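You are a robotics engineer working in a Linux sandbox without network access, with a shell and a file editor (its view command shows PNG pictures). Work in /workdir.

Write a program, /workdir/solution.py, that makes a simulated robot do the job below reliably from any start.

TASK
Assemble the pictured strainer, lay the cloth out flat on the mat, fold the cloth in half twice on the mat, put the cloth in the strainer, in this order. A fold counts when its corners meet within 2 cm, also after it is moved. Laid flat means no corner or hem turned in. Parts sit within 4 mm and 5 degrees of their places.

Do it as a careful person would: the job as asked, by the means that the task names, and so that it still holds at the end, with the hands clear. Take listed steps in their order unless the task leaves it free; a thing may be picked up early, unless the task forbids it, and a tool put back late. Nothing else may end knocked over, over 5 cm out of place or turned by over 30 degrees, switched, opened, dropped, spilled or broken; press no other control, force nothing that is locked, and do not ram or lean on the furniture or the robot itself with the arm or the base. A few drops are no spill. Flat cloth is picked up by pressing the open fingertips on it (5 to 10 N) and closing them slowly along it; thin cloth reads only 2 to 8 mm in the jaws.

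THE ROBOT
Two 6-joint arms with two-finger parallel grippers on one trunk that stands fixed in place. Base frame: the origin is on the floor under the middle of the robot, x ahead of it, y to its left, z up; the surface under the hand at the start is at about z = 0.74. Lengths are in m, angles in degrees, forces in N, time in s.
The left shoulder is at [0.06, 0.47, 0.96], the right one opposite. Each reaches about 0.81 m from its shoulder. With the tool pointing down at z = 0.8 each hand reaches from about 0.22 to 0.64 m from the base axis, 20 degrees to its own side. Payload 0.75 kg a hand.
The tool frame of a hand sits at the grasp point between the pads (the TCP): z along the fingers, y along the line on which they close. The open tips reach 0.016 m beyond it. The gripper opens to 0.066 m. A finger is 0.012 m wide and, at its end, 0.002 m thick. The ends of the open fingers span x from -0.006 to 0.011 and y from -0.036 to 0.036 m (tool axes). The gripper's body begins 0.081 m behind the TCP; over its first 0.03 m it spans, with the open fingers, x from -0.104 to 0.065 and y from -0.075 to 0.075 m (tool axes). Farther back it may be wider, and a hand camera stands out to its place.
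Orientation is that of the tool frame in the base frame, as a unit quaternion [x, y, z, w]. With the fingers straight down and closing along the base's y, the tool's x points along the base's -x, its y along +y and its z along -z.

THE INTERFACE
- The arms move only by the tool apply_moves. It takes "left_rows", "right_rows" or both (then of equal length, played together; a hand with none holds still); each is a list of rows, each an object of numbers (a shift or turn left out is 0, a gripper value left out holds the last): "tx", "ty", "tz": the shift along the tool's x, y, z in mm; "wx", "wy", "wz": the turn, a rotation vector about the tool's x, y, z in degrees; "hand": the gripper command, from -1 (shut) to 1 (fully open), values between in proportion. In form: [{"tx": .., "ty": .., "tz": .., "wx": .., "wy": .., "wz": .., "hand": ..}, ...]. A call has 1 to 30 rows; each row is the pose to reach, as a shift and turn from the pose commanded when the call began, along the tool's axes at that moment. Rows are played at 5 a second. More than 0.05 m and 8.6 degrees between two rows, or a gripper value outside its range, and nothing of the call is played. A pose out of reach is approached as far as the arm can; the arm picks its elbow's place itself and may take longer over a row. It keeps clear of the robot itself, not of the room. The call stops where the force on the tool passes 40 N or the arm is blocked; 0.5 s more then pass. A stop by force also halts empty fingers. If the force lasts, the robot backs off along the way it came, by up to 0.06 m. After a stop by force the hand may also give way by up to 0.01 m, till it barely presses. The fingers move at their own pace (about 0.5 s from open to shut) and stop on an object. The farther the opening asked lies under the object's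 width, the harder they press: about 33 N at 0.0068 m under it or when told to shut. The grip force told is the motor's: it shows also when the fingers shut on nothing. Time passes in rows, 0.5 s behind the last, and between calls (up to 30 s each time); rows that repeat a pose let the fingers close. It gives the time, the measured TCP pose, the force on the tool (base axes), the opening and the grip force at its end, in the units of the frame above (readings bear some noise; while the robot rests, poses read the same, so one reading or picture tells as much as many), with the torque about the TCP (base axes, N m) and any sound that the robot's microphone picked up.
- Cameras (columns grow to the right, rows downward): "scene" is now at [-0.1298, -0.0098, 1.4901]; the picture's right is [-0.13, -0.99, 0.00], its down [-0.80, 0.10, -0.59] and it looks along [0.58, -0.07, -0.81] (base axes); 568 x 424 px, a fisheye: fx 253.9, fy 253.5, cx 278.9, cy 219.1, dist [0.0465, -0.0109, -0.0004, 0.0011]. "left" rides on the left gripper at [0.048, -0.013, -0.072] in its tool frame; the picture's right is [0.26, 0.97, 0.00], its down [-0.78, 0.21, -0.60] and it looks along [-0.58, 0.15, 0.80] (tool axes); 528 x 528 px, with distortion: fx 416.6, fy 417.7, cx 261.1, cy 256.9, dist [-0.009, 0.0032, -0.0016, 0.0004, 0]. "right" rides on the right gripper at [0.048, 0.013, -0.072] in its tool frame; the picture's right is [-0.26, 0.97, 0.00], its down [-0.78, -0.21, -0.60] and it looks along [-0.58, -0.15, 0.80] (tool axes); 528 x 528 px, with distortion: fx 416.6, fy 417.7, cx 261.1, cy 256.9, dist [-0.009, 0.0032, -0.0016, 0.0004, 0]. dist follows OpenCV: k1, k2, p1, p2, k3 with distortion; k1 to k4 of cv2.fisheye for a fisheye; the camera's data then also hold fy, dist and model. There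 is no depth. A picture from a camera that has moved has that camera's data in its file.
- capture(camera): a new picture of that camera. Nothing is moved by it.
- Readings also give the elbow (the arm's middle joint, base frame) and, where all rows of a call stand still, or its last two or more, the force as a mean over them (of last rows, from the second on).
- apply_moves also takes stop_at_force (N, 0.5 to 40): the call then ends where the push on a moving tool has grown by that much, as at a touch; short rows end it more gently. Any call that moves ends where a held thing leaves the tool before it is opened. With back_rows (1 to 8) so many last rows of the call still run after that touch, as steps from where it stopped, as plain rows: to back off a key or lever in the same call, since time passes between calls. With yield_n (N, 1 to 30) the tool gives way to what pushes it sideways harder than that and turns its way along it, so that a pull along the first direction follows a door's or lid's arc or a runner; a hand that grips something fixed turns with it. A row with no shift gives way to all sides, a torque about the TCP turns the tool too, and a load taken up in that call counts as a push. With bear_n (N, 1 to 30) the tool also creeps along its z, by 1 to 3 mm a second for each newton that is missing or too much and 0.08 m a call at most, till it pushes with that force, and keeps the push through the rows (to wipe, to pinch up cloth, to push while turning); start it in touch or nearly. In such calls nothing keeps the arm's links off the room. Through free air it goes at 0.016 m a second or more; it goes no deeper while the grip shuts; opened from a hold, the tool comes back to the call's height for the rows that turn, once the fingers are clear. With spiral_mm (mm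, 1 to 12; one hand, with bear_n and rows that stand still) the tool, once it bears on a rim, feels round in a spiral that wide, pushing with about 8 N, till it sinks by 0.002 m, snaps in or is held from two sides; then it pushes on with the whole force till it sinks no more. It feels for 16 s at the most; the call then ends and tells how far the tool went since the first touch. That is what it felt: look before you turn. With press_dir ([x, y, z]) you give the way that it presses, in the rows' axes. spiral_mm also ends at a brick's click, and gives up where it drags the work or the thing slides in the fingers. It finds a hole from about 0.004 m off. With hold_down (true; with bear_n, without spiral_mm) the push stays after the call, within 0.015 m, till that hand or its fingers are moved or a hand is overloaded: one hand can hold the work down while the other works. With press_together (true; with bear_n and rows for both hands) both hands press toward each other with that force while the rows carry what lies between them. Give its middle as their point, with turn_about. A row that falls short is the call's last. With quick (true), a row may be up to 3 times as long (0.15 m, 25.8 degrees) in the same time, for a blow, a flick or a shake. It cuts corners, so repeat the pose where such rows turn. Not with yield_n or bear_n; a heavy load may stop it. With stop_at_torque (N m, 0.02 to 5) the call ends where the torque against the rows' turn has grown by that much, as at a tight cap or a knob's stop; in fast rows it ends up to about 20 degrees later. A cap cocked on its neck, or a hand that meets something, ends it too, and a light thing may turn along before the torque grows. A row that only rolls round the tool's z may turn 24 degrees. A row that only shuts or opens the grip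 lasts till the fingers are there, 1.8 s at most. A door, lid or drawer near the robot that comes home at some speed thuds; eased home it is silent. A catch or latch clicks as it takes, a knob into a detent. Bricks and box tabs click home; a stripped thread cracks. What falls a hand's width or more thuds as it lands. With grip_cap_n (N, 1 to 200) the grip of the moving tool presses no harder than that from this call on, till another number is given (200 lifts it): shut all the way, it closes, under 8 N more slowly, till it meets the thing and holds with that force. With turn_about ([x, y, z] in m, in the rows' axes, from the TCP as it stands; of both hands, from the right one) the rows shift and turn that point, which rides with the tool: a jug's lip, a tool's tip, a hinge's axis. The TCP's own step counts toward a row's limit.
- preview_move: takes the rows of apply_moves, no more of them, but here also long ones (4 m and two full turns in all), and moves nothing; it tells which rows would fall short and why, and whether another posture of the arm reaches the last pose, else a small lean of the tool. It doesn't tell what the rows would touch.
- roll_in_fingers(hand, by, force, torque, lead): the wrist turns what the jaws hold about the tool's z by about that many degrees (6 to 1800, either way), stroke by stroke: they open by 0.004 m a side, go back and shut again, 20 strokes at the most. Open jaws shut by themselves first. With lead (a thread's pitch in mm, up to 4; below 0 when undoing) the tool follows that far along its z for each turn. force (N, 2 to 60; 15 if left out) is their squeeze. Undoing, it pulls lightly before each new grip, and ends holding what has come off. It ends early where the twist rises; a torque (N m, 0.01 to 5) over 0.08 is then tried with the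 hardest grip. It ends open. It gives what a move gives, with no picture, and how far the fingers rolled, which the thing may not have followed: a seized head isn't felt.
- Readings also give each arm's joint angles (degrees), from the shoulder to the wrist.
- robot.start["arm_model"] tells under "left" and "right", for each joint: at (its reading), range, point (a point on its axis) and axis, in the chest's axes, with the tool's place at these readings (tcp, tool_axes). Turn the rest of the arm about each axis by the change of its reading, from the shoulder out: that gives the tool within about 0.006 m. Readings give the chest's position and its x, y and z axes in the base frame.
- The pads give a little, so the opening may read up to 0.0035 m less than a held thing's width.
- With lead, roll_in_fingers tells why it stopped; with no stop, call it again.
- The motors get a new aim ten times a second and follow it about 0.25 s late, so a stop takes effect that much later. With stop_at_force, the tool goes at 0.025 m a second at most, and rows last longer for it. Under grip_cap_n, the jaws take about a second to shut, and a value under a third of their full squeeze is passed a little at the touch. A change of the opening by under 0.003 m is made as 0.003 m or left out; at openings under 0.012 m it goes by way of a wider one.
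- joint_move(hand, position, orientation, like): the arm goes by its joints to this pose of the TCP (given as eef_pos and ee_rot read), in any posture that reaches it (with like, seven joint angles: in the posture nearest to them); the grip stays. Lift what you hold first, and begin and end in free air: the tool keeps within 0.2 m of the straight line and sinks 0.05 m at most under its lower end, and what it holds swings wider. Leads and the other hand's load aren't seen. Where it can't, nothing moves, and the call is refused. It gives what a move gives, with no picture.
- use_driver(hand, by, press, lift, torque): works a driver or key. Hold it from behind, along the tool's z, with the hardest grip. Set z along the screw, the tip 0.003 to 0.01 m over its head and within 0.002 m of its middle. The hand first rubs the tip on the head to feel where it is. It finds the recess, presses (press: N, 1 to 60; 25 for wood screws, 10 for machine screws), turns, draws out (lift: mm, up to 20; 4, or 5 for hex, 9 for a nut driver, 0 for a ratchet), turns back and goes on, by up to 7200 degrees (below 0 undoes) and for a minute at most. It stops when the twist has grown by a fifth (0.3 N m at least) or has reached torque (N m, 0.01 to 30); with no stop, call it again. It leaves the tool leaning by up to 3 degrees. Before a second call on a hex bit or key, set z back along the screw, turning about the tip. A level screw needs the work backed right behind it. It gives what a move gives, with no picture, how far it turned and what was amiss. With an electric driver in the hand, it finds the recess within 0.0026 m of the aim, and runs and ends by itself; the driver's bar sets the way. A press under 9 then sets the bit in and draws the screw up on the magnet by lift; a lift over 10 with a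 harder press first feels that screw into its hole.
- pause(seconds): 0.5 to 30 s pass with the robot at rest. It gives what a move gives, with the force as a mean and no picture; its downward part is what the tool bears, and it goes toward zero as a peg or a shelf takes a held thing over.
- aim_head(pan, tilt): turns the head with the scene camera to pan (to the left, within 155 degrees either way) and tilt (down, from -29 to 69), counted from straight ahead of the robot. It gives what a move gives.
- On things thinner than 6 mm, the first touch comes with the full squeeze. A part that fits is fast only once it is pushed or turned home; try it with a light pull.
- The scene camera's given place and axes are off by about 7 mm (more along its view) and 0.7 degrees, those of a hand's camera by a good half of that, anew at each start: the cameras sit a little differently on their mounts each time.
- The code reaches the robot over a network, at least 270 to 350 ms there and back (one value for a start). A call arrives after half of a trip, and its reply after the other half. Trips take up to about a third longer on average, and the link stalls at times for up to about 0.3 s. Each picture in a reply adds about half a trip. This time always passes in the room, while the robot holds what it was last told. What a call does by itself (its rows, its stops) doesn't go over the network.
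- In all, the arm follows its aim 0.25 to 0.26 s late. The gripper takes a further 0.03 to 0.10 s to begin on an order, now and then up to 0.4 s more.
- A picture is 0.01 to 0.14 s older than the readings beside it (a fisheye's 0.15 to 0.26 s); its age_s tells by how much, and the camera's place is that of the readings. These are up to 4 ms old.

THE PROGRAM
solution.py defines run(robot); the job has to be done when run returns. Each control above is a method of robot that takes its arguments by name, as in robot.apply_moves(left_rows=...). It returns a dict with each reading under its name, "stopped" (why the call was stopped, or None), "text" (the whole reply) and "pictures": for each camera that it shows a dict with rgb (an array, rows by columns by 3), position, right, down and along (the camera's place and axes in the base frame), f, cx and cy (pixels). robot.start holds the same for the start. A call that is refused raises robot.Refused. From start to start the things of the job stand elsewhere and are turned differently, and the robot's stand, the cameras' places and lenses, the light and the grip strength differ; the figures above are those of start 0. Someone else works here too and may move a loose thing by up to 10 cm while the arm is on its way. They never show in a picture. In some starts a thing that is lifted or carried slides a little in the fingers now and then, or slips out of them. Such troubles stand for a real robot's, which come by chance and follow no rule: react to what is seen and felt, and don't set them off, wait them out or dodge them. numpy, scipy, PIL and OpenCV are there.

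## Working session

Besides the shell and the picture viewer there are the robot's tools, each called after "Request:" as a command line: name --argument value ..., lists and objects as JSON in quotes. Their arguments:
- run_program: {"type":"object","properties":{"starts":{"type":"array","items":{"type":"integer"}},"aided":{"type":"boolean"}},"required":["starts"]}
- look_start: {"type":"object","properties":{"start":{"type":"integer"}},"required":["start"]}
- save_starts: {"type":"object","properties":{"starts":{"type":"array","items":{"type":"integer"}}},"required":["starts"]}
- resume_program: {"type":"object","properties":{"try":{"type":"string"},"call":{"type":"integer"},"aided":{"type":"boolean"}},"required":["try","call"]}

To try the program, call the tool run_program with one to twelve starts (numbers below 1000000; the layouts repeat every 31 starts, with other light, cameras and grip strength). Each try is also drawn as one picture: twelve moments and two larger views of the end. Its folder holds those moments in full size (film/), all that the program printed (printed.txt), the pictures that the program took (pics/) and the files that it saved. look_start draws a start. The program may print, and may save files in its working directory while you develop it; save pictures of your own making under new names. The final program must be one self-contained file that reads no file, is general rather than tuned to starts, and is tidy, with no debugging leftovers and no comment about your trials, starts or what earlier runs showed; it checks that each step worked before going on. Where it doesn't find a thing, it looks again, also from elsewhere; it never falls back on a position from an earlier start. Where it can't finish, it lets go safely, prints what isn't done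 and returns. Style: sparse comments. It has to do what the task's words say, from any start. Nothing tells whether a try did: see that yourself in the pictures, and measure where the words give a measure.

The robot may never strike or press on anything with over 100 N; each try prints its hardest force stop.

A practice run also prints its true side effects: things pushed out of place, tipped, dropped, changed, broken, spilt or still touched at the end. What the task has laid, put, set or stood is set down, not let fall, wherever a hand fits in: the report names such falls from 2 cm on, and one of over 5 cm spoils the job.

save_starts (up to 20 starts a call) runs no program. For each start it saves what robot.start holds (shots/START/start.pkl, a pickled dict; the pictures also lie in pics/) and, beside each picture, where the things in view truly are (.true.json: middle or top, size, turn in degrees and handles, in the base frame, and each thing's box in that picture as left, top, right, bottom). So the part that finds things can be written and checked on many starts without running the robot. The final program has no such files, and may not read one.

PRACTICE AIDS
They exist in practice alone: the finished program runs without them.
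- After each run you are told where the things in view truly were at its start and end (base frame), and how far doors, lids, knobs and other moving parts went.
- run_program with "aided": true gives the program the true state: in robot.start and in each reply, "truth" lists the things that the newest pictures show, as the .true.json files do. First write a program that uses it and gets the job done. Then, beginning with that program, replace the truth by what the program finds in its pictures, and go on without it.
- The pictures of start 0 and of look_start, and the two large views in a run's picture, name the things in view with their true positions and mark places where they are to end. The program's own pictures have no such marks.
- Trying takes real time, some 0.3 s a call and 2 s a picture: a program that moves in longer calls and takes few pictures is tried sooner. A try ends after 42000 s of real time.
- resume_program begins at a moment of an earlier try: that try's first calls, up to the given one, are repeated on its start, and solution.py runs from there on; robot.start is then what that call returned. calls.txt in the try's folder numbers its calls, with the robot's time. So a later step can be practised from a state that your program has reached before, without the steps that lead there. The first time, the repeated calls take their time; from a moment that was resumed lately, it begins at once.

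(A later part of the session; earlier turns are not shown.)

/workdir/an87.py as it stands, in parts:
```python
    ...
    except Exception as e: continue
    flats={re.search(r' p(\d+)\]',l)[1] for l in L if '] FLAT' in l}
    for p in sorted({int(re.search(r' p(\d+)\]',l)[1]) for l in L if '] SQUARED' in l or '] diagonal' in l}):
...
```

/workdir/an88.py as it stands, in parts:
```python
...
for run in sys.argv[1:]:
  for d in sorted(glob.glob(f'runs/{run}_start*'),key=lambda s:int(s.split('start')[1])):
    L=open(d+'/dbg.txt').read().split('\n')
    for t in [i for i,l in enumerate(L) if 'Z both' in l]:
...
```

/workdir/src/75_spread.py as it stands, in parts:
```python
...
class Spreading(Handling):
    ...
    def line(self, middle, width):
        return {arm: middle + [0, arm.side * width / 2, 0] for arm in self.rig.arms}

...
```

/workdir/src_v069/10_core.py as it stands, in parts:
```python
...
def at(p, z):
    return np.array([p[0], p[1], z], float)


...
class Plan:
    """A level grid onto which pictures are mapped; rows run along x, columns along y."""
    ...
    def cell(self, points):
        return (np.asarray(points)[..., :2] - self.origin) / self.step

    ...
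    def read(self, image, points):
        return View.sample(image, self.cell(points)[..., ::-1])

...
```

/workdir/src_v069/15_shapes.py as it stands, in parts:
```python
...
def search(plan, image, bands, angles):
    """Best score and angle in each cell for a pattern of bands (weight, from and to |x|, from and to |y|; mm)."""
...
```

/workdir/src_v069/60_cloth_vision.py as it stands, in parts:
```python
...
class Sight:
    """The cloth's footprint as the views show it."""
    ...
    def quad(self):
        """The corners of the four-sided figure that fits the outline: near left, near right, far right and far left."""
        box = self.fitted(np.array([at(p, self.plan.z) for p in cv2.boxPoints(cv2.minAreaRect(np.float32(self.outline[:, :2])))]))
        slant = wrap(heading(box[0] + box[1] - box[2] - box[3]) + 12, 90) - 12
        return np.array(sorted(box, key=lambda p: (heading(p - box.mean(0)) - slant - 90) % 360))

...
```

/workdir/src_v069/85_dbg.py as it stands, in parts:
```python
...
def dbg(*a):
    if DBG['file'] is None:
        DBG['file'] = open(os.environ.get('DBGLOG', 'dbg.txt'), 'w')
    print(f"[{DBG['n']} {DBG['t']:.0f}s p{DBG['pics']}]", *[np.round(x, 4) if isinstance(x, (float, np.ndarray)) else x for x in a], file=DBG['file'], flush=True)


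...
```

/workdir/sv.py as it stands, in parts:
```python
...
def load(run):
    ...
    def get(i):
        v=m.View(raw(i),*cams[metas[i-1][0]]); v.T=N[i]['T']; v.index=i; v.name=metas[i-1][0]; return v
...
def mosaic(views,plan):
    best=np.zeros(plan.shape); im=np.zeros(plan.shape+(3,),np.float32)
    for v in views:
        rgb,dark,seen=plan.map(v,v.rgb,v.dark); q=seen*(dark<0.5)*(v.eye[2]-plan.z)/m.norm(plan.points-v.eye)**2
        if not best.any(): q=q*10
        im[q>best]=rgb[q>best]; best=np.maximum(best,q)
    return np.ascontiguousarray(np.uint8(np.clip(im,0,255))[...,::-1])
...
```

```bash
cd /workdir && cat > an89.py <<'E'
"""rectified crops: an89.py cols half mode RUN...  (mode: pulled | packet | end)"""
import sv,sys,re,glob,cv2,numpy as np
m=sv.m; m.dbg=lambda *a:None; m.dbg_sight=lambda s:None
cols,half,mode=int(sys.argv[1]),float(sys.argv[2]),sys.argv[3]; ims=[]
for run in sys.argv[4:]:
  for d in sorted(glob.glob(f'runs/{run}*' if 'start' in run else f'runs/{run}_start*')):
    try: L=open(d+'/dbg.txt').read().split('\n'); mat,get,S=sv.load(d[5:])
    except Exception as e: continue
    for t in [i for i,l in enumerate(L) if ('Z hung' if mode=='end' else 'Z both') in l]:
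        Z=[l for l in L[t:] if 'Z seen' in l]
        if mode!='pulled' and len(Z)<2: continue
        p=int(re.search(r' p(\d+)\]',L[t] if mode=='pulled' else Z[0] if mode=='first' else Z[1])[1]); i,vs,centre,c=[s for s in S if s[0]==p][-1]
        views=[get(j) for j in vs]; s=m.Sight(views,centre,mat); q=s.quad()
        plan=m.Plan(m.at(q[:2].mean(0)+[0.03,0,0] if mode=='pulled' else q.mean(0),centre[2]+0.004),half,half,half/200); im=sv.mosaic(views[::-1],plan)
        if c is not None:
            for x in c: cv2.circle(im,tuple(int(v) for v in np.round(plan.cell(x))[::-1]),2,(255,0,0),-1)
        im=np.ascontiguousarray(im[::-1,::-1]); cv2.putText(im,d[5:].replace('_start',':')+f' p{p}',(4,18),0,0.6,(255,255,0),2)
        cv2.line(im,(10,390),(10+int(0.02/plan.step),390),(0,0,0),3); ims.append(im)
while len(ims)%cols: ims.append(ims[0]*0)
cv2.imwrite('v/a.png',np.vstack([np.hstack(ims[i:i+cols]) for i in range(0,len(ims),cols)]))
E
python3 an89.py 4 0.1 pulled 069 062_start187
```

```text
(no output)
```

View /workdir/v/a.png

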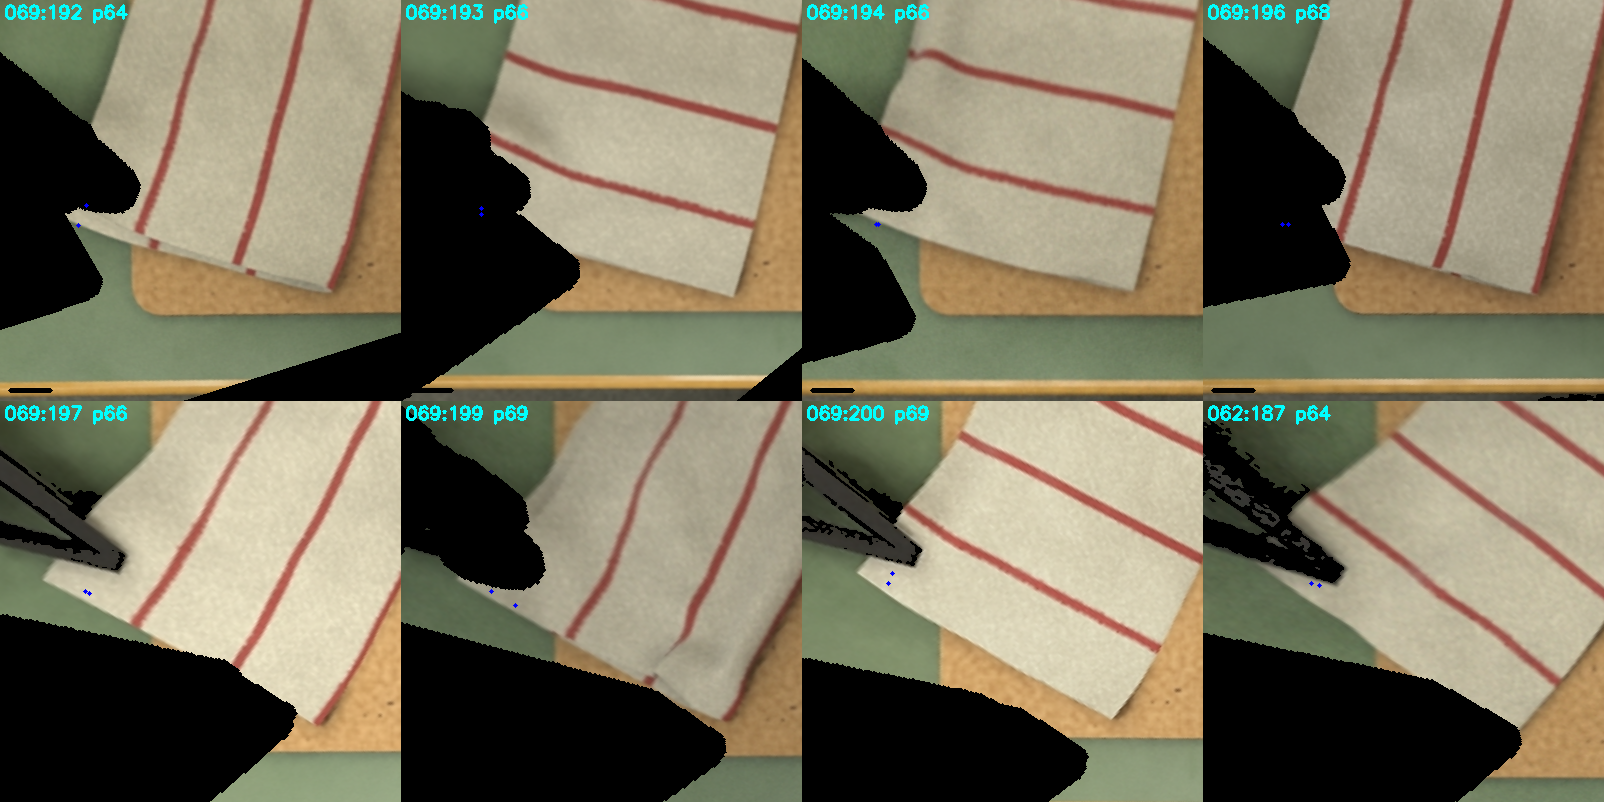

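```bash
cd /workdir && python3 an89.py 4 0.11 packet 069 065_start188 065_start190 065_start191 065_start218 065_start169; cp v/a.png v/b.png; python3 an89.py 4 0.1 end 069 065
```

```text
(no output)
```

View /workdir/v/b.png

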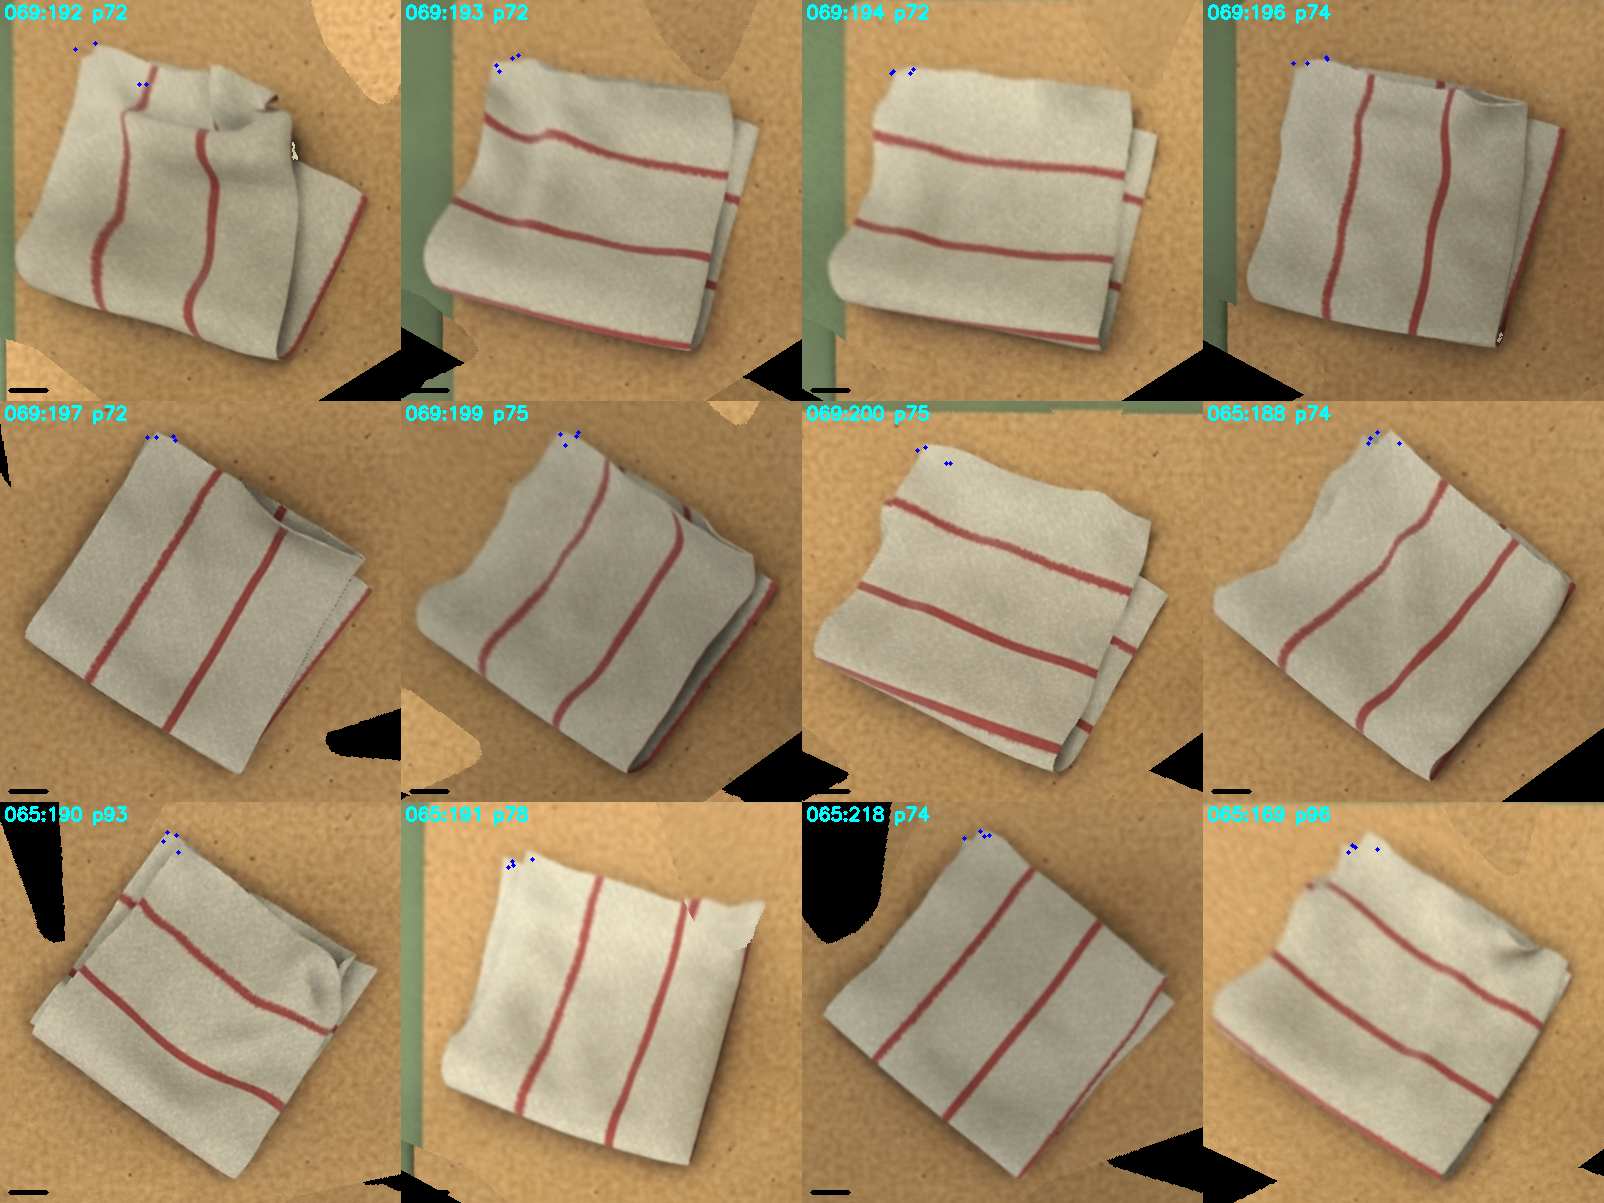

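View /workdir/v/a.png

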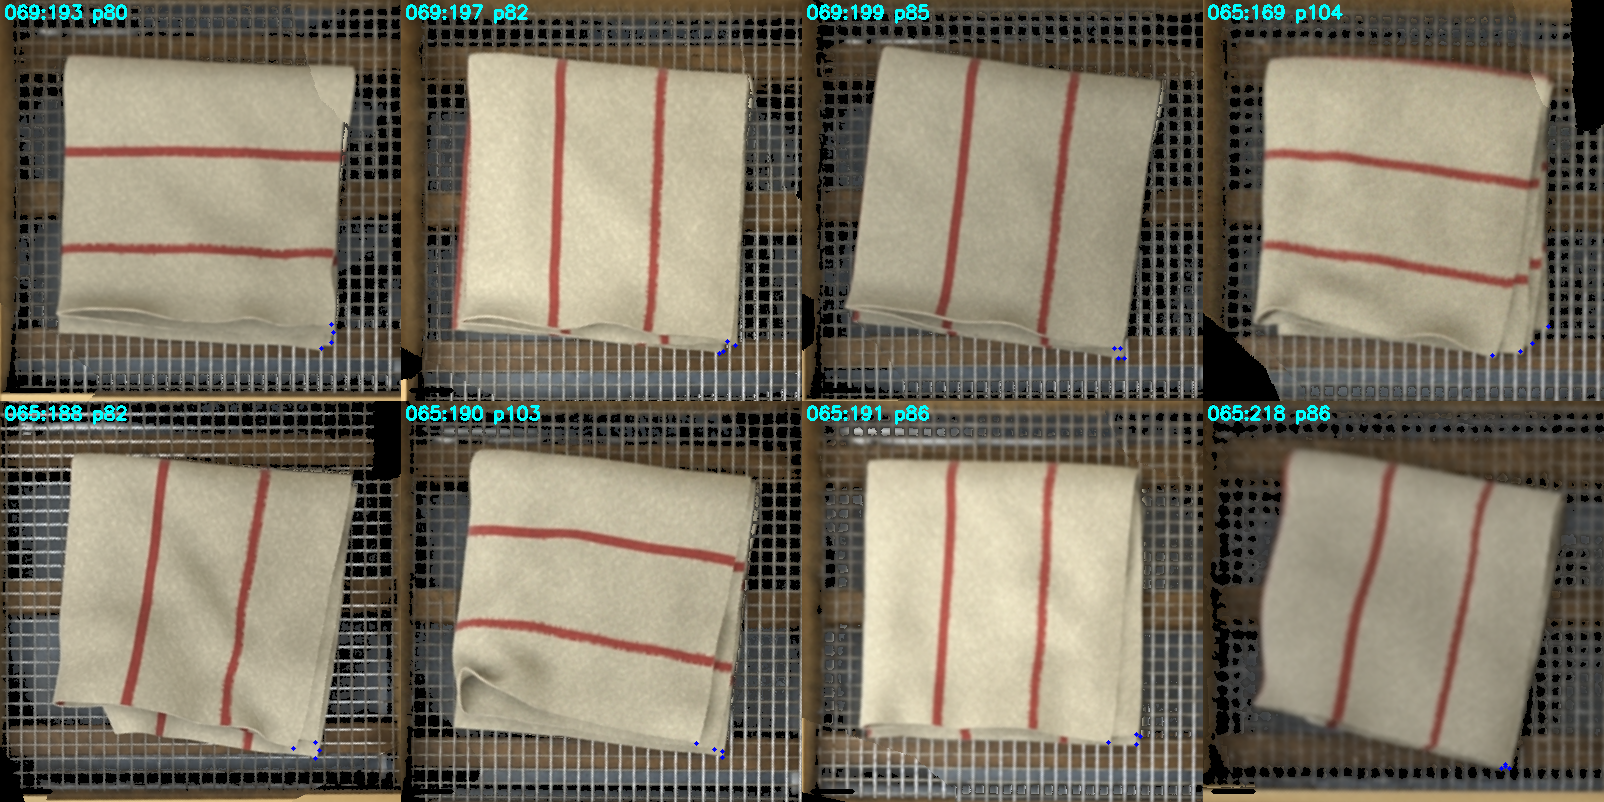

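```bash
cd /workdir && wc -l src/*.py && cat src/78_fold.py
```

```text
   213 src/10_core.py
   143 src/15_shapes.py
   378 src/20_arm.py
   138 src/30_calibration.py
   187 src/40_parts.py
   455 src/50_assembly.py
   188 src/60_cloth_vision.py
   350 src/70_cloth.py
   290 src/75_spread.py
   432 src/78_fold.py
   264 src/85_dbg.py
    41 src/90_main.py
  3079 total


# ---------------------------------------------------------------- folding and stowing the cloth

HALF_SIDE, PLEAT = 0.138, 0.015
# A pinch takes only the top layer, so layers are clamped from the side: how far along and in from their corner, and what the jaws then read.
INSET, BITE = 0.03, 0.024
TWO_LAYERS, FOUR_LAYERS = 0.002, 0.0033
# The lower fingertip's way at the mat's edge: how far inward, how high above the table, and the opening.
SETTING = [(-0.03, 0.15, 0.046), (-0.003, 0.012, 0.046), (0, 0, 0.046)]
SHUTTING = [(0.004 * s, 0.006 + 0.009 * s, 0.046 * (1 - s)) for s in (0, 0.3, 0.6, 0.8, 1)]
# Where the other hand may bear on the cloth to push it there: how far along and in from the clamp.
PUSHES = np.array([(0.026, 0.08), (0.024, 0.092), (0.022, 0.105), (0.022, 0.115), (0.01, 0.115)])
Push = collections.namedtuple('Push', 'origin shift swing offsets')
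# The hands' routes, and the edges of the lower half that each hand's camera expects: a point, the way out across it, and a weight.
Turnover = collections.namedtuple('Turnover', 'routes edges')
OPEN_FINGERS = Shape([[(-12, -48, -30), (12, 48, 16)]], None, spacing=15)
# Lean, pitch and skew of a hand that reaches in from its side.
ATTITUDES = np.array(list(itertools.product(range(10, 61, 5), range(-20, 41, 5), range(-45, 46, 5))), float)
# In the sieve the opened fingers leave by way of the corners, so that none is left drooping.
LEAVING = np.array([(0.001, 0.001, 0.002), (-0.037, -0.007, -0.002), (-0.042, -0.024, 0.018), (-0.042, -0.024, 0.11)])
ARC = np.array([0.08, 0.19, 0.32, 0.46, 0.6, 0.74, 0.87, 0.975, 1])


def landing(end, way, length, drag):
    """A way for the fingertips that lays hanging cloth down so that it trails behind them."""
    s = np.linspace(0, 1, 8)[:, None]
    path = end - way * (length + drag) * (1 - s) + UP * (length - 0.004) * (1 - 0.25 * s - 0.75 * s ** 2.5)
    return [path[0] + UP * 0.03, *path]


def arc(first, last):
    return first + (last - first) * ARC[:, None] + np.sin(np.pi * ARC)[:, None] * UP * 0.105


def sideways(arm, point, roll, lean, pitch, skew):
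    """The pose of a hand that reaches in from its side, with the fingers above each other, rolled over away from the robot."""
    R = spin(-arm.side * skew) @ tool_down(0, lean, -90 * arm.side) @ turn(-UP * arm.side * np.radians(roll)) @ turn([0, np.radians(pitch), 0])
    return pose(point - R[:, 2] * TIP, R)


def finger_at(arm, tip, width, lean, skew):
    """The sideways pose in which the lower fingertip is at tip."""
    T = sideways(arm, tip, 0, lean, 0, skew)
    return shifted(T, T[:3, 1] * np.sign(T[2, 1]) * (width / 2 + 0.002))


def open_hand_gap(T, other):
    ends = apply(other.tool(), [[0, y * (other.width / 2 + 0.003), TIP] for y in (1, -1)])
    return min(hand_gap(T, other.tool()), OPEN_FINGERS.distance(T, ends))


def edge_offset(view, point, way, limit):
    """How far beyond the point on the mat, going that way, the cloth ends; at most limit either way. What the fingers hide does not count."""
    offsets = np.arange(-limit, limit, 0.0005)
    pixels = view.project(at(point, MAT_TOP + 0.003) + np.outer(offsets, way))
    evidence = view.sample((paleness(view) - 0.2) * ~view.dark, pixels)
    return offsets[np.argmax(np.cumsum(evidence) - 100 * np.abs(offsets))]


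def is_folded(sight, times, ease):
    """Whether the footprint is that of the cloth folded once or twice with its edges together, give or take ease."""
    if not sight.found:
        return False
    _, sides, stray = sight.rectangle(0.5)
    dbg('folded?', times, sight.area, np.round(sides * 1000), stray)  # DBG
    short, long = np.sort(sides).reshape(2, 2)
    if times == 1:
        return np.abs(short - 0.1385).max() < 0.0095 + ease and np.abs(long - 0.277).max() < 0.016 + ease and stray < 0.0155 + ease
    return np.abs(sides - 0.1405).max() < 0.015 + ease and stray < 0.019 + ease


class Laundry(Spreading):
    def __init__(self, rig, mat, sieve):
        super().__init__(rig, mat, sieve)
        # The strip's open near corner lies by the mat's left edge, and its far end in both arms' reach.
        self.strip_heading = -9 - 140 * self.middle[1]
        self.strip_place = self.middle + [-0.008, MAT_HALF - 0.012 - (spin(self.strip_heading) @ [INSET - HALF_SIDE, HALF_SIDE / 2, 0])[1], 0]
        self.packet_place = self.middle + [-0.085, MAT_HALF - 0.085, 0]
        # Where the free corners of the folded cloth were left.
        self.loose = None
        self.last_seen = None

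    def see(self, place, radius):
        self.last_seen = self.find(place, radius)
        dbg_layers('seen', self)  # DBG
        return self.last_seen

    def find_strainer(self):
        rig, known = self.rig, self.sieve
        for lean in (-18, 0):
            views = rig.look_at(rig.right, known[:3, 3] + UP * 0.036, 0, lean, 0.38, -0.2)
            seen = find_sieve(views, known[:3, 3], known[2, 3]) if views else None
            if seen is not None:
                dbg('strainer', mm(difference(seen, known)))  # DBG
                self.note_strainer(pose(seen[:3, 3], spin(wrap(heading(seen[:, 0]) - heading(known[:, 0]), 90)) @ known[:3, :3]))
                return True
        return False

    # ------------------------------------------------------------ sliding and clamping

    def sliding_route(self, arm, spot, place, swing, yaw):
        """Cost and poses that draw the open fingertips from the spot to the place, turning them by swing."""
        poses, cost, lean, joints = [], 0, 0, None
        for share in np.linspace(0, 1, 3 + int(abs(swing) / 25)):
            for lean in sorted(range(-48, 49, 4), key=lambda a: abs(a) + 0.5 * abs(a - lean)):
                T = standing(at(spot + (place - spot) * share ** (1 + abs(swing) / 90), MAT_TOP + 0.004), tool_down(yaw + swing * share, lean), 0)
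                q = arm.reach(T, margin=3)
                if (q is not None and (joints is None or np.abs(q - joints).max() < 1) and self.crowding(T) < 0.5
                        and all(open_hand_gap(T, other) > 0.008 for other in self.rig.holding)):
                    break
            else:
                return np.inf, arm, None
            poses, cost, joints = poses + [T], cost + abs(lean), q
        return cost, arm, poses

    def slide(self, origin, shift, swing, offsets=np.zeros((1, 3))):
        """Shift the folded cloth and turn it about the origin, with a free hand at the first of the offsets that it reaches."""
        for offset in offsets:
            options = (self.sliding_route(arm, origin + offset, origin + shift + spin(swing) @ offset, swing, yaw)
                       for arm in self.rig.arms if arm not in self.rig.holding for yaw in range(0, 360, 20))
            for cost, arm, poses in sorted(options, key=lambda option: option[0]):
                if poses and self.way_up({arm: poses[0]}) and self.way_up({arm: poses[-1]}):
                    dbg('slide', arm.name, cost, offset, shift, swing, np.round(poses[-1][:3, 0], 1))  # DBG
                    return self.drag({arm: poses}, FULL_OPEN)
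        return False

    def scoop_route(self, quad, inset, overlap, radius=np.inf):
        """Poses that set the left hand's lower finger on the table beside the mat, inset from the cloth's near left corner, and shut the hand.

        Also returns the hand's skew, and the slide that makes the cloth overlap the finger, on a curve of that radius.
        """
        arm, out, along = self.rig.left, self.mat[:3, 1], unit(quad[3] - quad[0])
        rim, inward, wanted = quad[0] + along * inset, spin(-90) @ along, np.degrees(0.028 / radius) - heading(along)
        for lean, skew in sorted(itertools.product((55, 50, 45), range(0, 36, 5)), key=lambda a: abs(a[1] - wanted) - 3 * a[0]):
            gap = (MAT_HALF + 0.003 + 0.007 * np.sin(np.radians(skew)) - (rim - self.middle) @ out) / (-inward @ out)
            poses = [finger_at(arm, at(rim + inward * (depth - gap), TABLE + z), width, lean, skew) for depth, z, width in SETTING + SHUTTING]
            if all(arm.reach(T, margin=2) is not None and self.crowding(T) < 0.9 for T in poses):
                dbg('scoop', lean, skew, wanted, gap, tips(poses[-1]), np.degrees(arm.reach(poses[-1], margin=2)).round())  # DBG
                length = gap + overlap
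                return poses, skew, Push(rim, -inward * length, -np.degrees(length / radius), PUSHES @ [along, inward])
        raise Failed('the hand does not reach the mat\'s edge')

    def squeeze(self, route, marks):
        arm = self.rig.left
        path = self.rig.lines({arm: route}, 0.05)[arm]
        return self.rig.play({arm: path}, {arm: np.interp(np.linspace(0, len(marks) - 1, len(path)), range(len(marks)), [mark[2] for mark in marks])})

    def back_out(self, route):
        rig = self.rig
        rig.holding = [arm for arm in rig.holding if arm is rig.right]
        self.squeeze(route[-2:len(SETTING) - 1:-1], SHUTTING[-2::-1])
        rig.move(rig.left, shifted(route[len(SETTING)], [0, 0.045, 0.004]), step=0.012)

    def scoop(self, route, push, least):
        """The right hand slides the cloth off the mat's edge onto the left one's lower finger. That hand shuts, and keeps what reads as all layers.

        Returns its picture from before it shut, or None.
        """
        rig, left = self.rig, self.rig.left
        rig.go({left: route[0]}, SETTING[0][2])
        rig.move(left, route[1], step=0.02)
        rig.settle([left], 0.001, 0.7, 3)
        rig.holding = [left]
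        done = rig.move(left, route[2], step=0.004) and rig.move(left, route[2], force=-3 * UP)
        dbg('set', mm(difference(left.tool(), route[2])), dbg_lower_tip(left))  # DBG
        done = done and self.slide(*push)
        dbg_layers('pushed', self)  # DBG
        view = rig.look(left)
        done = done and self.squeeze(route[len(SETTING):], SHUTTING) and left.width > least
        dbg_layers('clamped', self); dbg_bite(self, left)  # DBG
        return view if done else self.back_out(route)

    def rolling_route(self, arm, start, points, rolls, leans, skews):
        """Sideways poses through the points, as near to the wanted attitudes as the arm and the strainer allow, or None."""
        poses, attitude, joints = [], np.array([leans[0], 0, skews[0]]), arm.reach(start, margin=-3)
        for point, roll, lean, skew in zip(points, rolls, leans, skews):
            costs = np.abs(ATTITUDES - [lean, 0, skew]).sum(1) + ((ATTITUDES - attitude) ** 2).sum(1) / 25
            for attitude in ATTITUDES[np.argsort(costs)[:700]]:
                T = sideways(arm, point, roll, *attitude)
                q = arm.reach(T, margin=2) if self.crowding(T) < 0.7 else None
                if q is not None and q[4] > 0.3 and (joints is None or np.abs(q - joints).max() < 1.3):
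                    break
            else:
                dbg('no side pose', arm.name, point, roll)  # DBG
                return None
            dbg('side', arm.name, point, int(roll), attitude, np.degrees(q).round()) if os.environ.get('LEGS') else None  # DBG
            poses, joints = poses + [T], q
        return poses

    def unclamp(self, arm, route):
        """Open a little on the way to the first pose, draw the fingers out to the second, and rise through the rest."""
        rig = self.rig
        dbg_layers('laid', self)  # DBG
        rig.holding = []
        path = rig.lines({arm: route[:1]}, 0.003)[arm]
        rig.play({arm: path}, {arm: np.linspace(0, 0.016, len(path) + 1)[1:]})
        dbg_layers('opened', self)  # DBG
        rig.move(arm, route[1], step=0.008)
        rig.move(arm, *route[2:], step=0.018)
        dbg_layers('released', self)  # DBG

    # ------------------------------------------------------------ first fold

    def fold_once(self, sight, strip):
        """Lift the cloth by a pleat in each hand, so that both halves hang, and lay it down with the fold toward the robot."""
        rig, quad = self.rig, sight.rectangle()[0]
        # The lower half gets a little more, which it loses when its corner is clamped.
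        ends = [near + unit(far - near) * (min(norm(far - near) / 2, HALF_SIDE) + more) for near, far, more in zip(quad[:2], quad[:1:-1], (0.003, 0.001))]
        along, middle = unit(ends[0] - ends[1]), np.mean(ends, 0)
        pinches = {arm: Pinch(end - along * arm.side * 0.025, heading(along) + 90, 0.04) for arm, end in zip(rig.arms, ends)}
        path = landing(strip - AWAY * (SIDE / 4 - PLEAT) + UP * 0.009, -AWAY, HALF_SIDE - PLEAT, 0.025)
        path = [middle + UP * 0.04, *np.linspace(at(middle, path[0][2]), path[0], 4), *path[1:]]
        swings = np.clip((np.arange(len(path)) - 1) / 3, 0, 1) * wrap(90 - heading(along))
        routes = {arm: [p + spin(s) @ (pinch.spot - middle) for p, s in zip(path, swings)] for arm, pinch in pinches.items()}
        turns = dict.fromkeys(pinches, swings)
        poses = self.choose(pinches, routes, turns)[1]
        if not poses:
            raise Failed('the hands do not reach across the cloth')
        dbg_mark(self, quad)  # DBG
        if not (self.pinch(pinches, poses) and self.carry(part(routes, 0, 2), step=0.018) and self.carry(part(routes, 2, 5), part(turns, 2, 5), 0.018)):
            return False
        rig.rest(0.8)
        dbg_layers('lifted', self)  # DBG
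        return self.lay(part(routes, 5), -AWAY, SWEEP)

    # ------------------------------------------------------------ second fold

    def strip_errors(self, quad):
        """How far the strip must be shifted and turned to lie in its place, with the fold to the right."""
        lengthwise = max(quad[0] + quad[3] - quad[1] - quad[2], quad[2] + quad[3] - quad[0] - quad[1], key=norm)
        return at(self.strip_place - quad.mean(0), 0), (self.strip_heading - heading(lengthwise) + 45) % 180 - 45

    def turn_strip(self, sight):
        quad = sight.quad()
        middle, (shift, swing) = quad.mean(0), self.strip_errors(quad)
        shares = np.linspace(0, 1, int(abs(swing) / 15) + 3)
        dbg('turn strip', mm(shift), swing)  # DBG
        for length in np.copysign(0.075, swing - 25) * np.array([1, -1]):
            offset = spin(self.strip_heading - swing) @ [length, -0.025, 0]
            with contextlib.suppress(Failed):
                return self.draw({self.rig.left: middle - offset, self.rig.right: middle + offset}, middle + np.outer(shares, shift), swing * shares)
        return self.slide(middle, shift, swing)

    def corner_route(self, start, skew, end, along):
        """Poses that roll the corner in the left hand over along the strip and lay it down at the end, and then take the hand away."""
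        last, s = at(end, MAT_TOP + 0.016), np.minimum(ARC / ARC[-2], 1)
        away = [last + spin(90) @ along * out + UP * z for out, z in ((-0.003, 0.005), (0.026, 0.006), (0.032, 0.03), (0.032, 0.07), (0.032, 0.11))]
        leans, skews = [60] * 6 + [55, 50, 50, 50, 50, 45, 40, 35], skew - 2 * (skew + heading(along)) * np.r_[s, [1] * 5]
        # Just before the end, the hand turns its camera toward the far hem.
        skews[len(ARC) - 3:len(ARC) - 1] -= [10, 20]
        for roll in (180, 165, 150):
            rolls = roll * np.r_[s + 0.08 * np.sin(2 * np.pi * s), 1, 1, 0.9, 0.8, 0.7]
            route = self.rolling_route(self.rig.left, start, [*arc(tips(start), last), *away], rolls, leans, skews)
            if route:
                dbg('turnover', roll, int(skews[-1]), -90 - int(heading(route[-6][:3, 2])), int(norm(upright(route[-6])[0])), last)  # DBG
                return route
        raise Failed('the hands do not reach across the cloth')

    def pinch_fold(self, view, expected, skew):
        """While the left hand holds its corner, the right one pinches the hem by the fold. Returns how both are to turn the cloth over."""
        (left, right), sight = self.rig.arms, self.look(expected.mean(0), 0.17)
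        if not sight.found:
            return None
        quad, held = sight.fitted(expected), left.tool(left.goal)
        clamp, along = tips(held), unit(quad[2] + quad[3] - quad[0] - quad[1])
        out = spin(90) @ along
        hem, width = INSET + edge_offset(view, clamp - along * INSET - out * 0.005, -along, 0.009), (clamp - quad[1]) @ out
        travel, spot = along * (2 * HALF_SIDE - 2 * hem), clamp + along * (0.025 - hem) + out * (0.016 - width)
        dbg('pulled', mm(quad - [0, self.middle[1], 0])[:, :2].tolist(), mm(quad[1] - expected[1])[:2], mm([along, out] @ (clamp - quad[1])), heading(expected[3] - expected[0]), heading(along)); dbg_cloth('pulled', self)  # DBG
        dbg('hem', hem, 'width', width)  # DBG
        if abs(width - 0.116) > 0.014:
            return None
        end = clamp + travel
        route = self.corner_route(held, skew, end, along)
        pinches = {right: Pinch(spot, heading(along), 0.034, 0.014, slack=15, creep=0.005)}
        points = arc(at(spot, MAT_TOP + 0.013), at(spot + travel + out * 0.004, MAT_TOP + 0.014))
        # Taut cloth leaves the lower half alone, but it must be slack when it is let go.
        points[-1] += out * 0.007
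        poses = self.choose(pinches, {right: points})[1]
        planned = poses and self.pinch(pinches, poses) and self.plan({right: right.tool(right.goal)}, {right: points})[1]
        dbg_layers('both', self)  # DBG
        edges = {left: [(end + along * (hem + 0.003) - out * 0.015, along, 1), (end + along * 0.015 + out * 0.017, out, 0.5)],
                 right: [(end + along * 0.01 - out * (width + 0.004), -out, 0.5)]}
        return planned and Turnover({left: route} | planned, edges)

    def turn_over(self, routes, edges):
        """Stop just short of the end, where each hand's camera finds an edge of the lower half, and come down on that."""
        rig, (left, right), last = self.rig, self.rig.arms, len(ARC) - 1
        if not (rig.follow(part(routes, 0, last), 0.014) and left.width > EMPTY):
            return False
        views = {arm: rig.look(arm) for arm in edges}
        shift = sum(way * weight * edge_offset(views[arm], point, way, 0.015) for arm in edges for point, way, weight in edges[arm])
        dbg('aim', mm([edge_offset(views[arm], point, way, 0.015) for arm in edges for point, way, weight in edges[arm]])); dbg_layers('hover', self)  # DBG
        routes = {arm: [shifted(T, shift) for T in route[last:]] for arm, route in routes.items()}
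        if not rig.follow(part(routes, 0, 1), 0.01):
            return False
        rig.settle(rig.arms, 0.002, 1, 1)
        dbg_layers('over', self)  # DBG
        rig.play({right: [right.goal] * 3}, {right: [0.01, 0.02, 0.03]})
        T = routes[right][0]
        rig.move(right, standing(at(tips(T), MAT_TOP + 0.005), T[:3, :3], 0.03), step=0.004, force=-3 * UP)
        self.unclamp(left, routes[left][1:])
        self.withdraw([right])
        return True

    def fold_again(self, sight, least):
        """Clamp the strip's open near corner, pinch the other near corner, and lay both on the far ones."""
        quad, turnover = sight.quad(), None
        clamp, skew, push = self.scoop_route(quad, INSET, 0.013, 0.2)
        view = self.scoop(clamp, push, least)
        if not view:
            return False
        with contextlib.suppress(Failed):
            turnover = self.pinch_fold(view, push.origin + push.shift + (quad - push.origin) @ spin(push.swing).T, skew)
        return self.turn_over(*turnover) if turnover else self.back_out(clamp)

    def pat(self, sight, corner):
        quad = sight.quad()
        outward = unit(quad[corner] - quad.mean(0))
        return self.smooth_singly(Pinch(quad[corner] - outward * 0.018, heading(outward), 0, slack=90, press=5), 0.013)

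    def fold_twice(self, sight, ease):
        """Returns the sight of the folded cloth, or None if it has to be laid flat again."""
        strip = self.place - AWAY * 0.03
        done = self.attempt(self.fold_once, sight, strip)
        sight = self.see(strip, 0.17 if done else 0.19)
        self.loose, tolerance = sight.quad()[3] if done else None, 0.8
        for rounds in range(7):
            if not is_folded(sight, 1, max(ease, 0.003) if rounds else ease):
                break
            shift, swing = self.strip_errors(sight.quad())
            dbg('strip errors', mm(shift), swing)  # DBG
            if max(abs(shift[0]) / 0.015, abs(shift[1] - 0.002 * swing) / 0.009, abs(swing) / 5) < tolerance:
                done, tolerance = self.attempt(self.fold_again, sight, TWO_LAYERS - ease / 20), 0.6
                sight = self.see(sight.middle + toward(self.strip_heading) * 0.068 + [0, 0.02, 0], 0.12) if done else self.see(sight.middle, 0.17)
            else:
                self.attempt(self.turn_strip, sight)
                sight, tolerance = self.see(self.strip_place, 0.17), tolerance + 0.2
            self.loose = sight.quad()[3]
        if sight.area > 0.36:
            return None
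        for corner in (2, 3):
            self.attempt(self.pat, sight, corner)
        return self.see(sight.middle, 0.12)

    # ------------------------------------------------------------ stowing

    def ways_into_sieve(self, start, skew, inset):
        """The left hand's route that hangs the cloth up with its free corners to the right, and the right hand's that takes it there into the sieve."""
        (left, right), first, aloft = self.rig.arms, tips(start), np.array([0.43, 0.04, 1.0])
        s = np.linspace(0, 1, 7)[1:]
        up = self.rolling_route(left, start, first + (aloft - first) * np.c_[s ** 2, s ** 2, s], 90 * s ** 2, 55 - 35 * s, skew * (1 - s))
        if not up:
            raise Failed('the hand does not get the cloth up')
        taken = sideways(right, apply(up[-1], [inset - BITE, 0, TIP + 0.015]), 90, 55, 0, 0)
        slant = wrap(heading(self.sieve[:, 0]), 90)
        way = toward(slant - 135)
        path = landing(self.sieve[:3, 3] + way * 0.052 + UP * (MESH_HEIGHT + 0.018), way, 0.157, 0.02)
        points = [*np.linspace(tips(taken), path[0] + UP * 0.02, 5)[1:], *path[1:]]
        points += list(path[-1] + LEAVING @ spin(slant).T)
        s = np.clip(np.arange(1, len(points) + 1) / 4, 0, 1)
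        # In this attitude the cloth bends across its diagonal, which does not shift the layers on each other.
        down = self.rolling_route(right, taken, points, 90 - 50 * s, 55 - 10 * s, slant * s)
        if not down:
            raise Failed('the hand does not reach into the strainer')
        dbg('leans', [int(norm(upright(T)[0])) for T in up + down], int(heading(down[-5][:3, 2])), hand_gap(up[-1], taken))  # DBG
        return up, [taken, *down]

    def hand_over(self, taken, least):
        rig, (left, right) = self.rig, self.rig.arms
        rig.go({right: backed(taken, 0.06)})
        rig.settle(rig.arms, 0.002, 1, 2)
        dbg_layers('offered', self); dbg_bite(self, left)  # DBG
        if not (rig.move(right, taken, step=0.012) and rig.grip([right], 0) and right.width > least):
            dbg_layers('missed', self)  # DBG
            rig.grip([right], FULL_OPEN)
            rig.move(right, backed(taken, 0.06))
            rig.park(right)
            return False
        dbg_layers('clamped', self); dbg_bite(self, right)  # DBG
        rig.holding = [right]
        rig.grip([left], 0.03)
        rig.move(left, shifted(left.tool(left.goal), [0, 0.04, 0.04]), step=0.015)
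        rig.park(left)
        return True

    def lift_into_sieve(self, sight, least):
        """Clamp the cloth by its stack of free corners, pass it to the right hand, and lay it into the sieve."""
        rig, inset = self.rig, 0.046
        clamp, skew, push = self.scoop_route(sight.quad(), inset, 0.016)
        up, down = self.ways_into_sieve(clamp[-1], skew, inset)
        if not self.scoop(clamp, push, least):
            return False
        rig.park(rig.right)
        if not (rig.move(rig.left, *up, step=0.018) and self.hand_over(down[0], least) and rig.move(rig.right, *down[1:5], step=0.018)):
            return False
        rig.rest(0.8)
        dbg_layers('hung', self)  # DBG
        if not (self.has_cloth() and rig.move(rig.right, *down[5:-4], step=0.016) and self.has_cloth()):
            return False
        self.unclamp(rig.right, down[-4:])
        return True

    def stow(self, sight, ease):
        """Bring the folded cloth to the mat's left edge, free corners first, and lift it into the sieve. True if it was let go there."""
        tolerance = 0.8
        for rounds in range(8):
            quad = sight.quad()
            middle, self.loose = quad.mean(0), min(quad, key=lambda p: norm(p - self.loose))
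            if not is_folded(sight, 2, max(ease, 0.003) if rounds else ease):
                return False
            shift, swing = at(self.packet_place - middle, 0), wrap(135 - heading(self.loose - middle))
            dbg('packet errors', mm(shift), swing)  # DBG
            if max(norm(shift) / 0.013, abs(swing) / 7) < tolerance:
                if self.attempt(self.lift_into_sieve, sight, FOUR_LAYERS - ease / 20):
                    return True
                tolerance = 0.6
            elif self.attempt(self.slide, middle, shift, swing):
                self.loose, middle, tolerance = self.packet_place + spin(swing) @ (self.loose - middle), self.packet_place, tolerance + 0.2
            sight = self.see(middle, 0.12)
        return False

    def lies_in_sieve(self):
        sight = self.see(self.sieve[:3, 3], 0.12)
        is_folded(sight, 2, 0)  # DBG
        if square_distance(self.sieve, sight.outline).max() < 0.108:
            self.attempt(self.pat, sight, 1)
            sight = self.see(self.sieve[:3, 3], 0.12)
            [self.rig.look_at(self.rig.right, sight.quad()[1] + [0.015, 0.015, 0.004], yaw, 0, 0.16, -0.2) for yaw in (15,)]  # DBG
        dbg('in sieve', square_distance(self.sieve, sight.outline).max(), sight.area, is_folded(sight, 2, 0))  # DBG
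        return square_distance(self.sieve, sight.outline).max() < 0.108 and 0.19 < sight.area < 0.34
```

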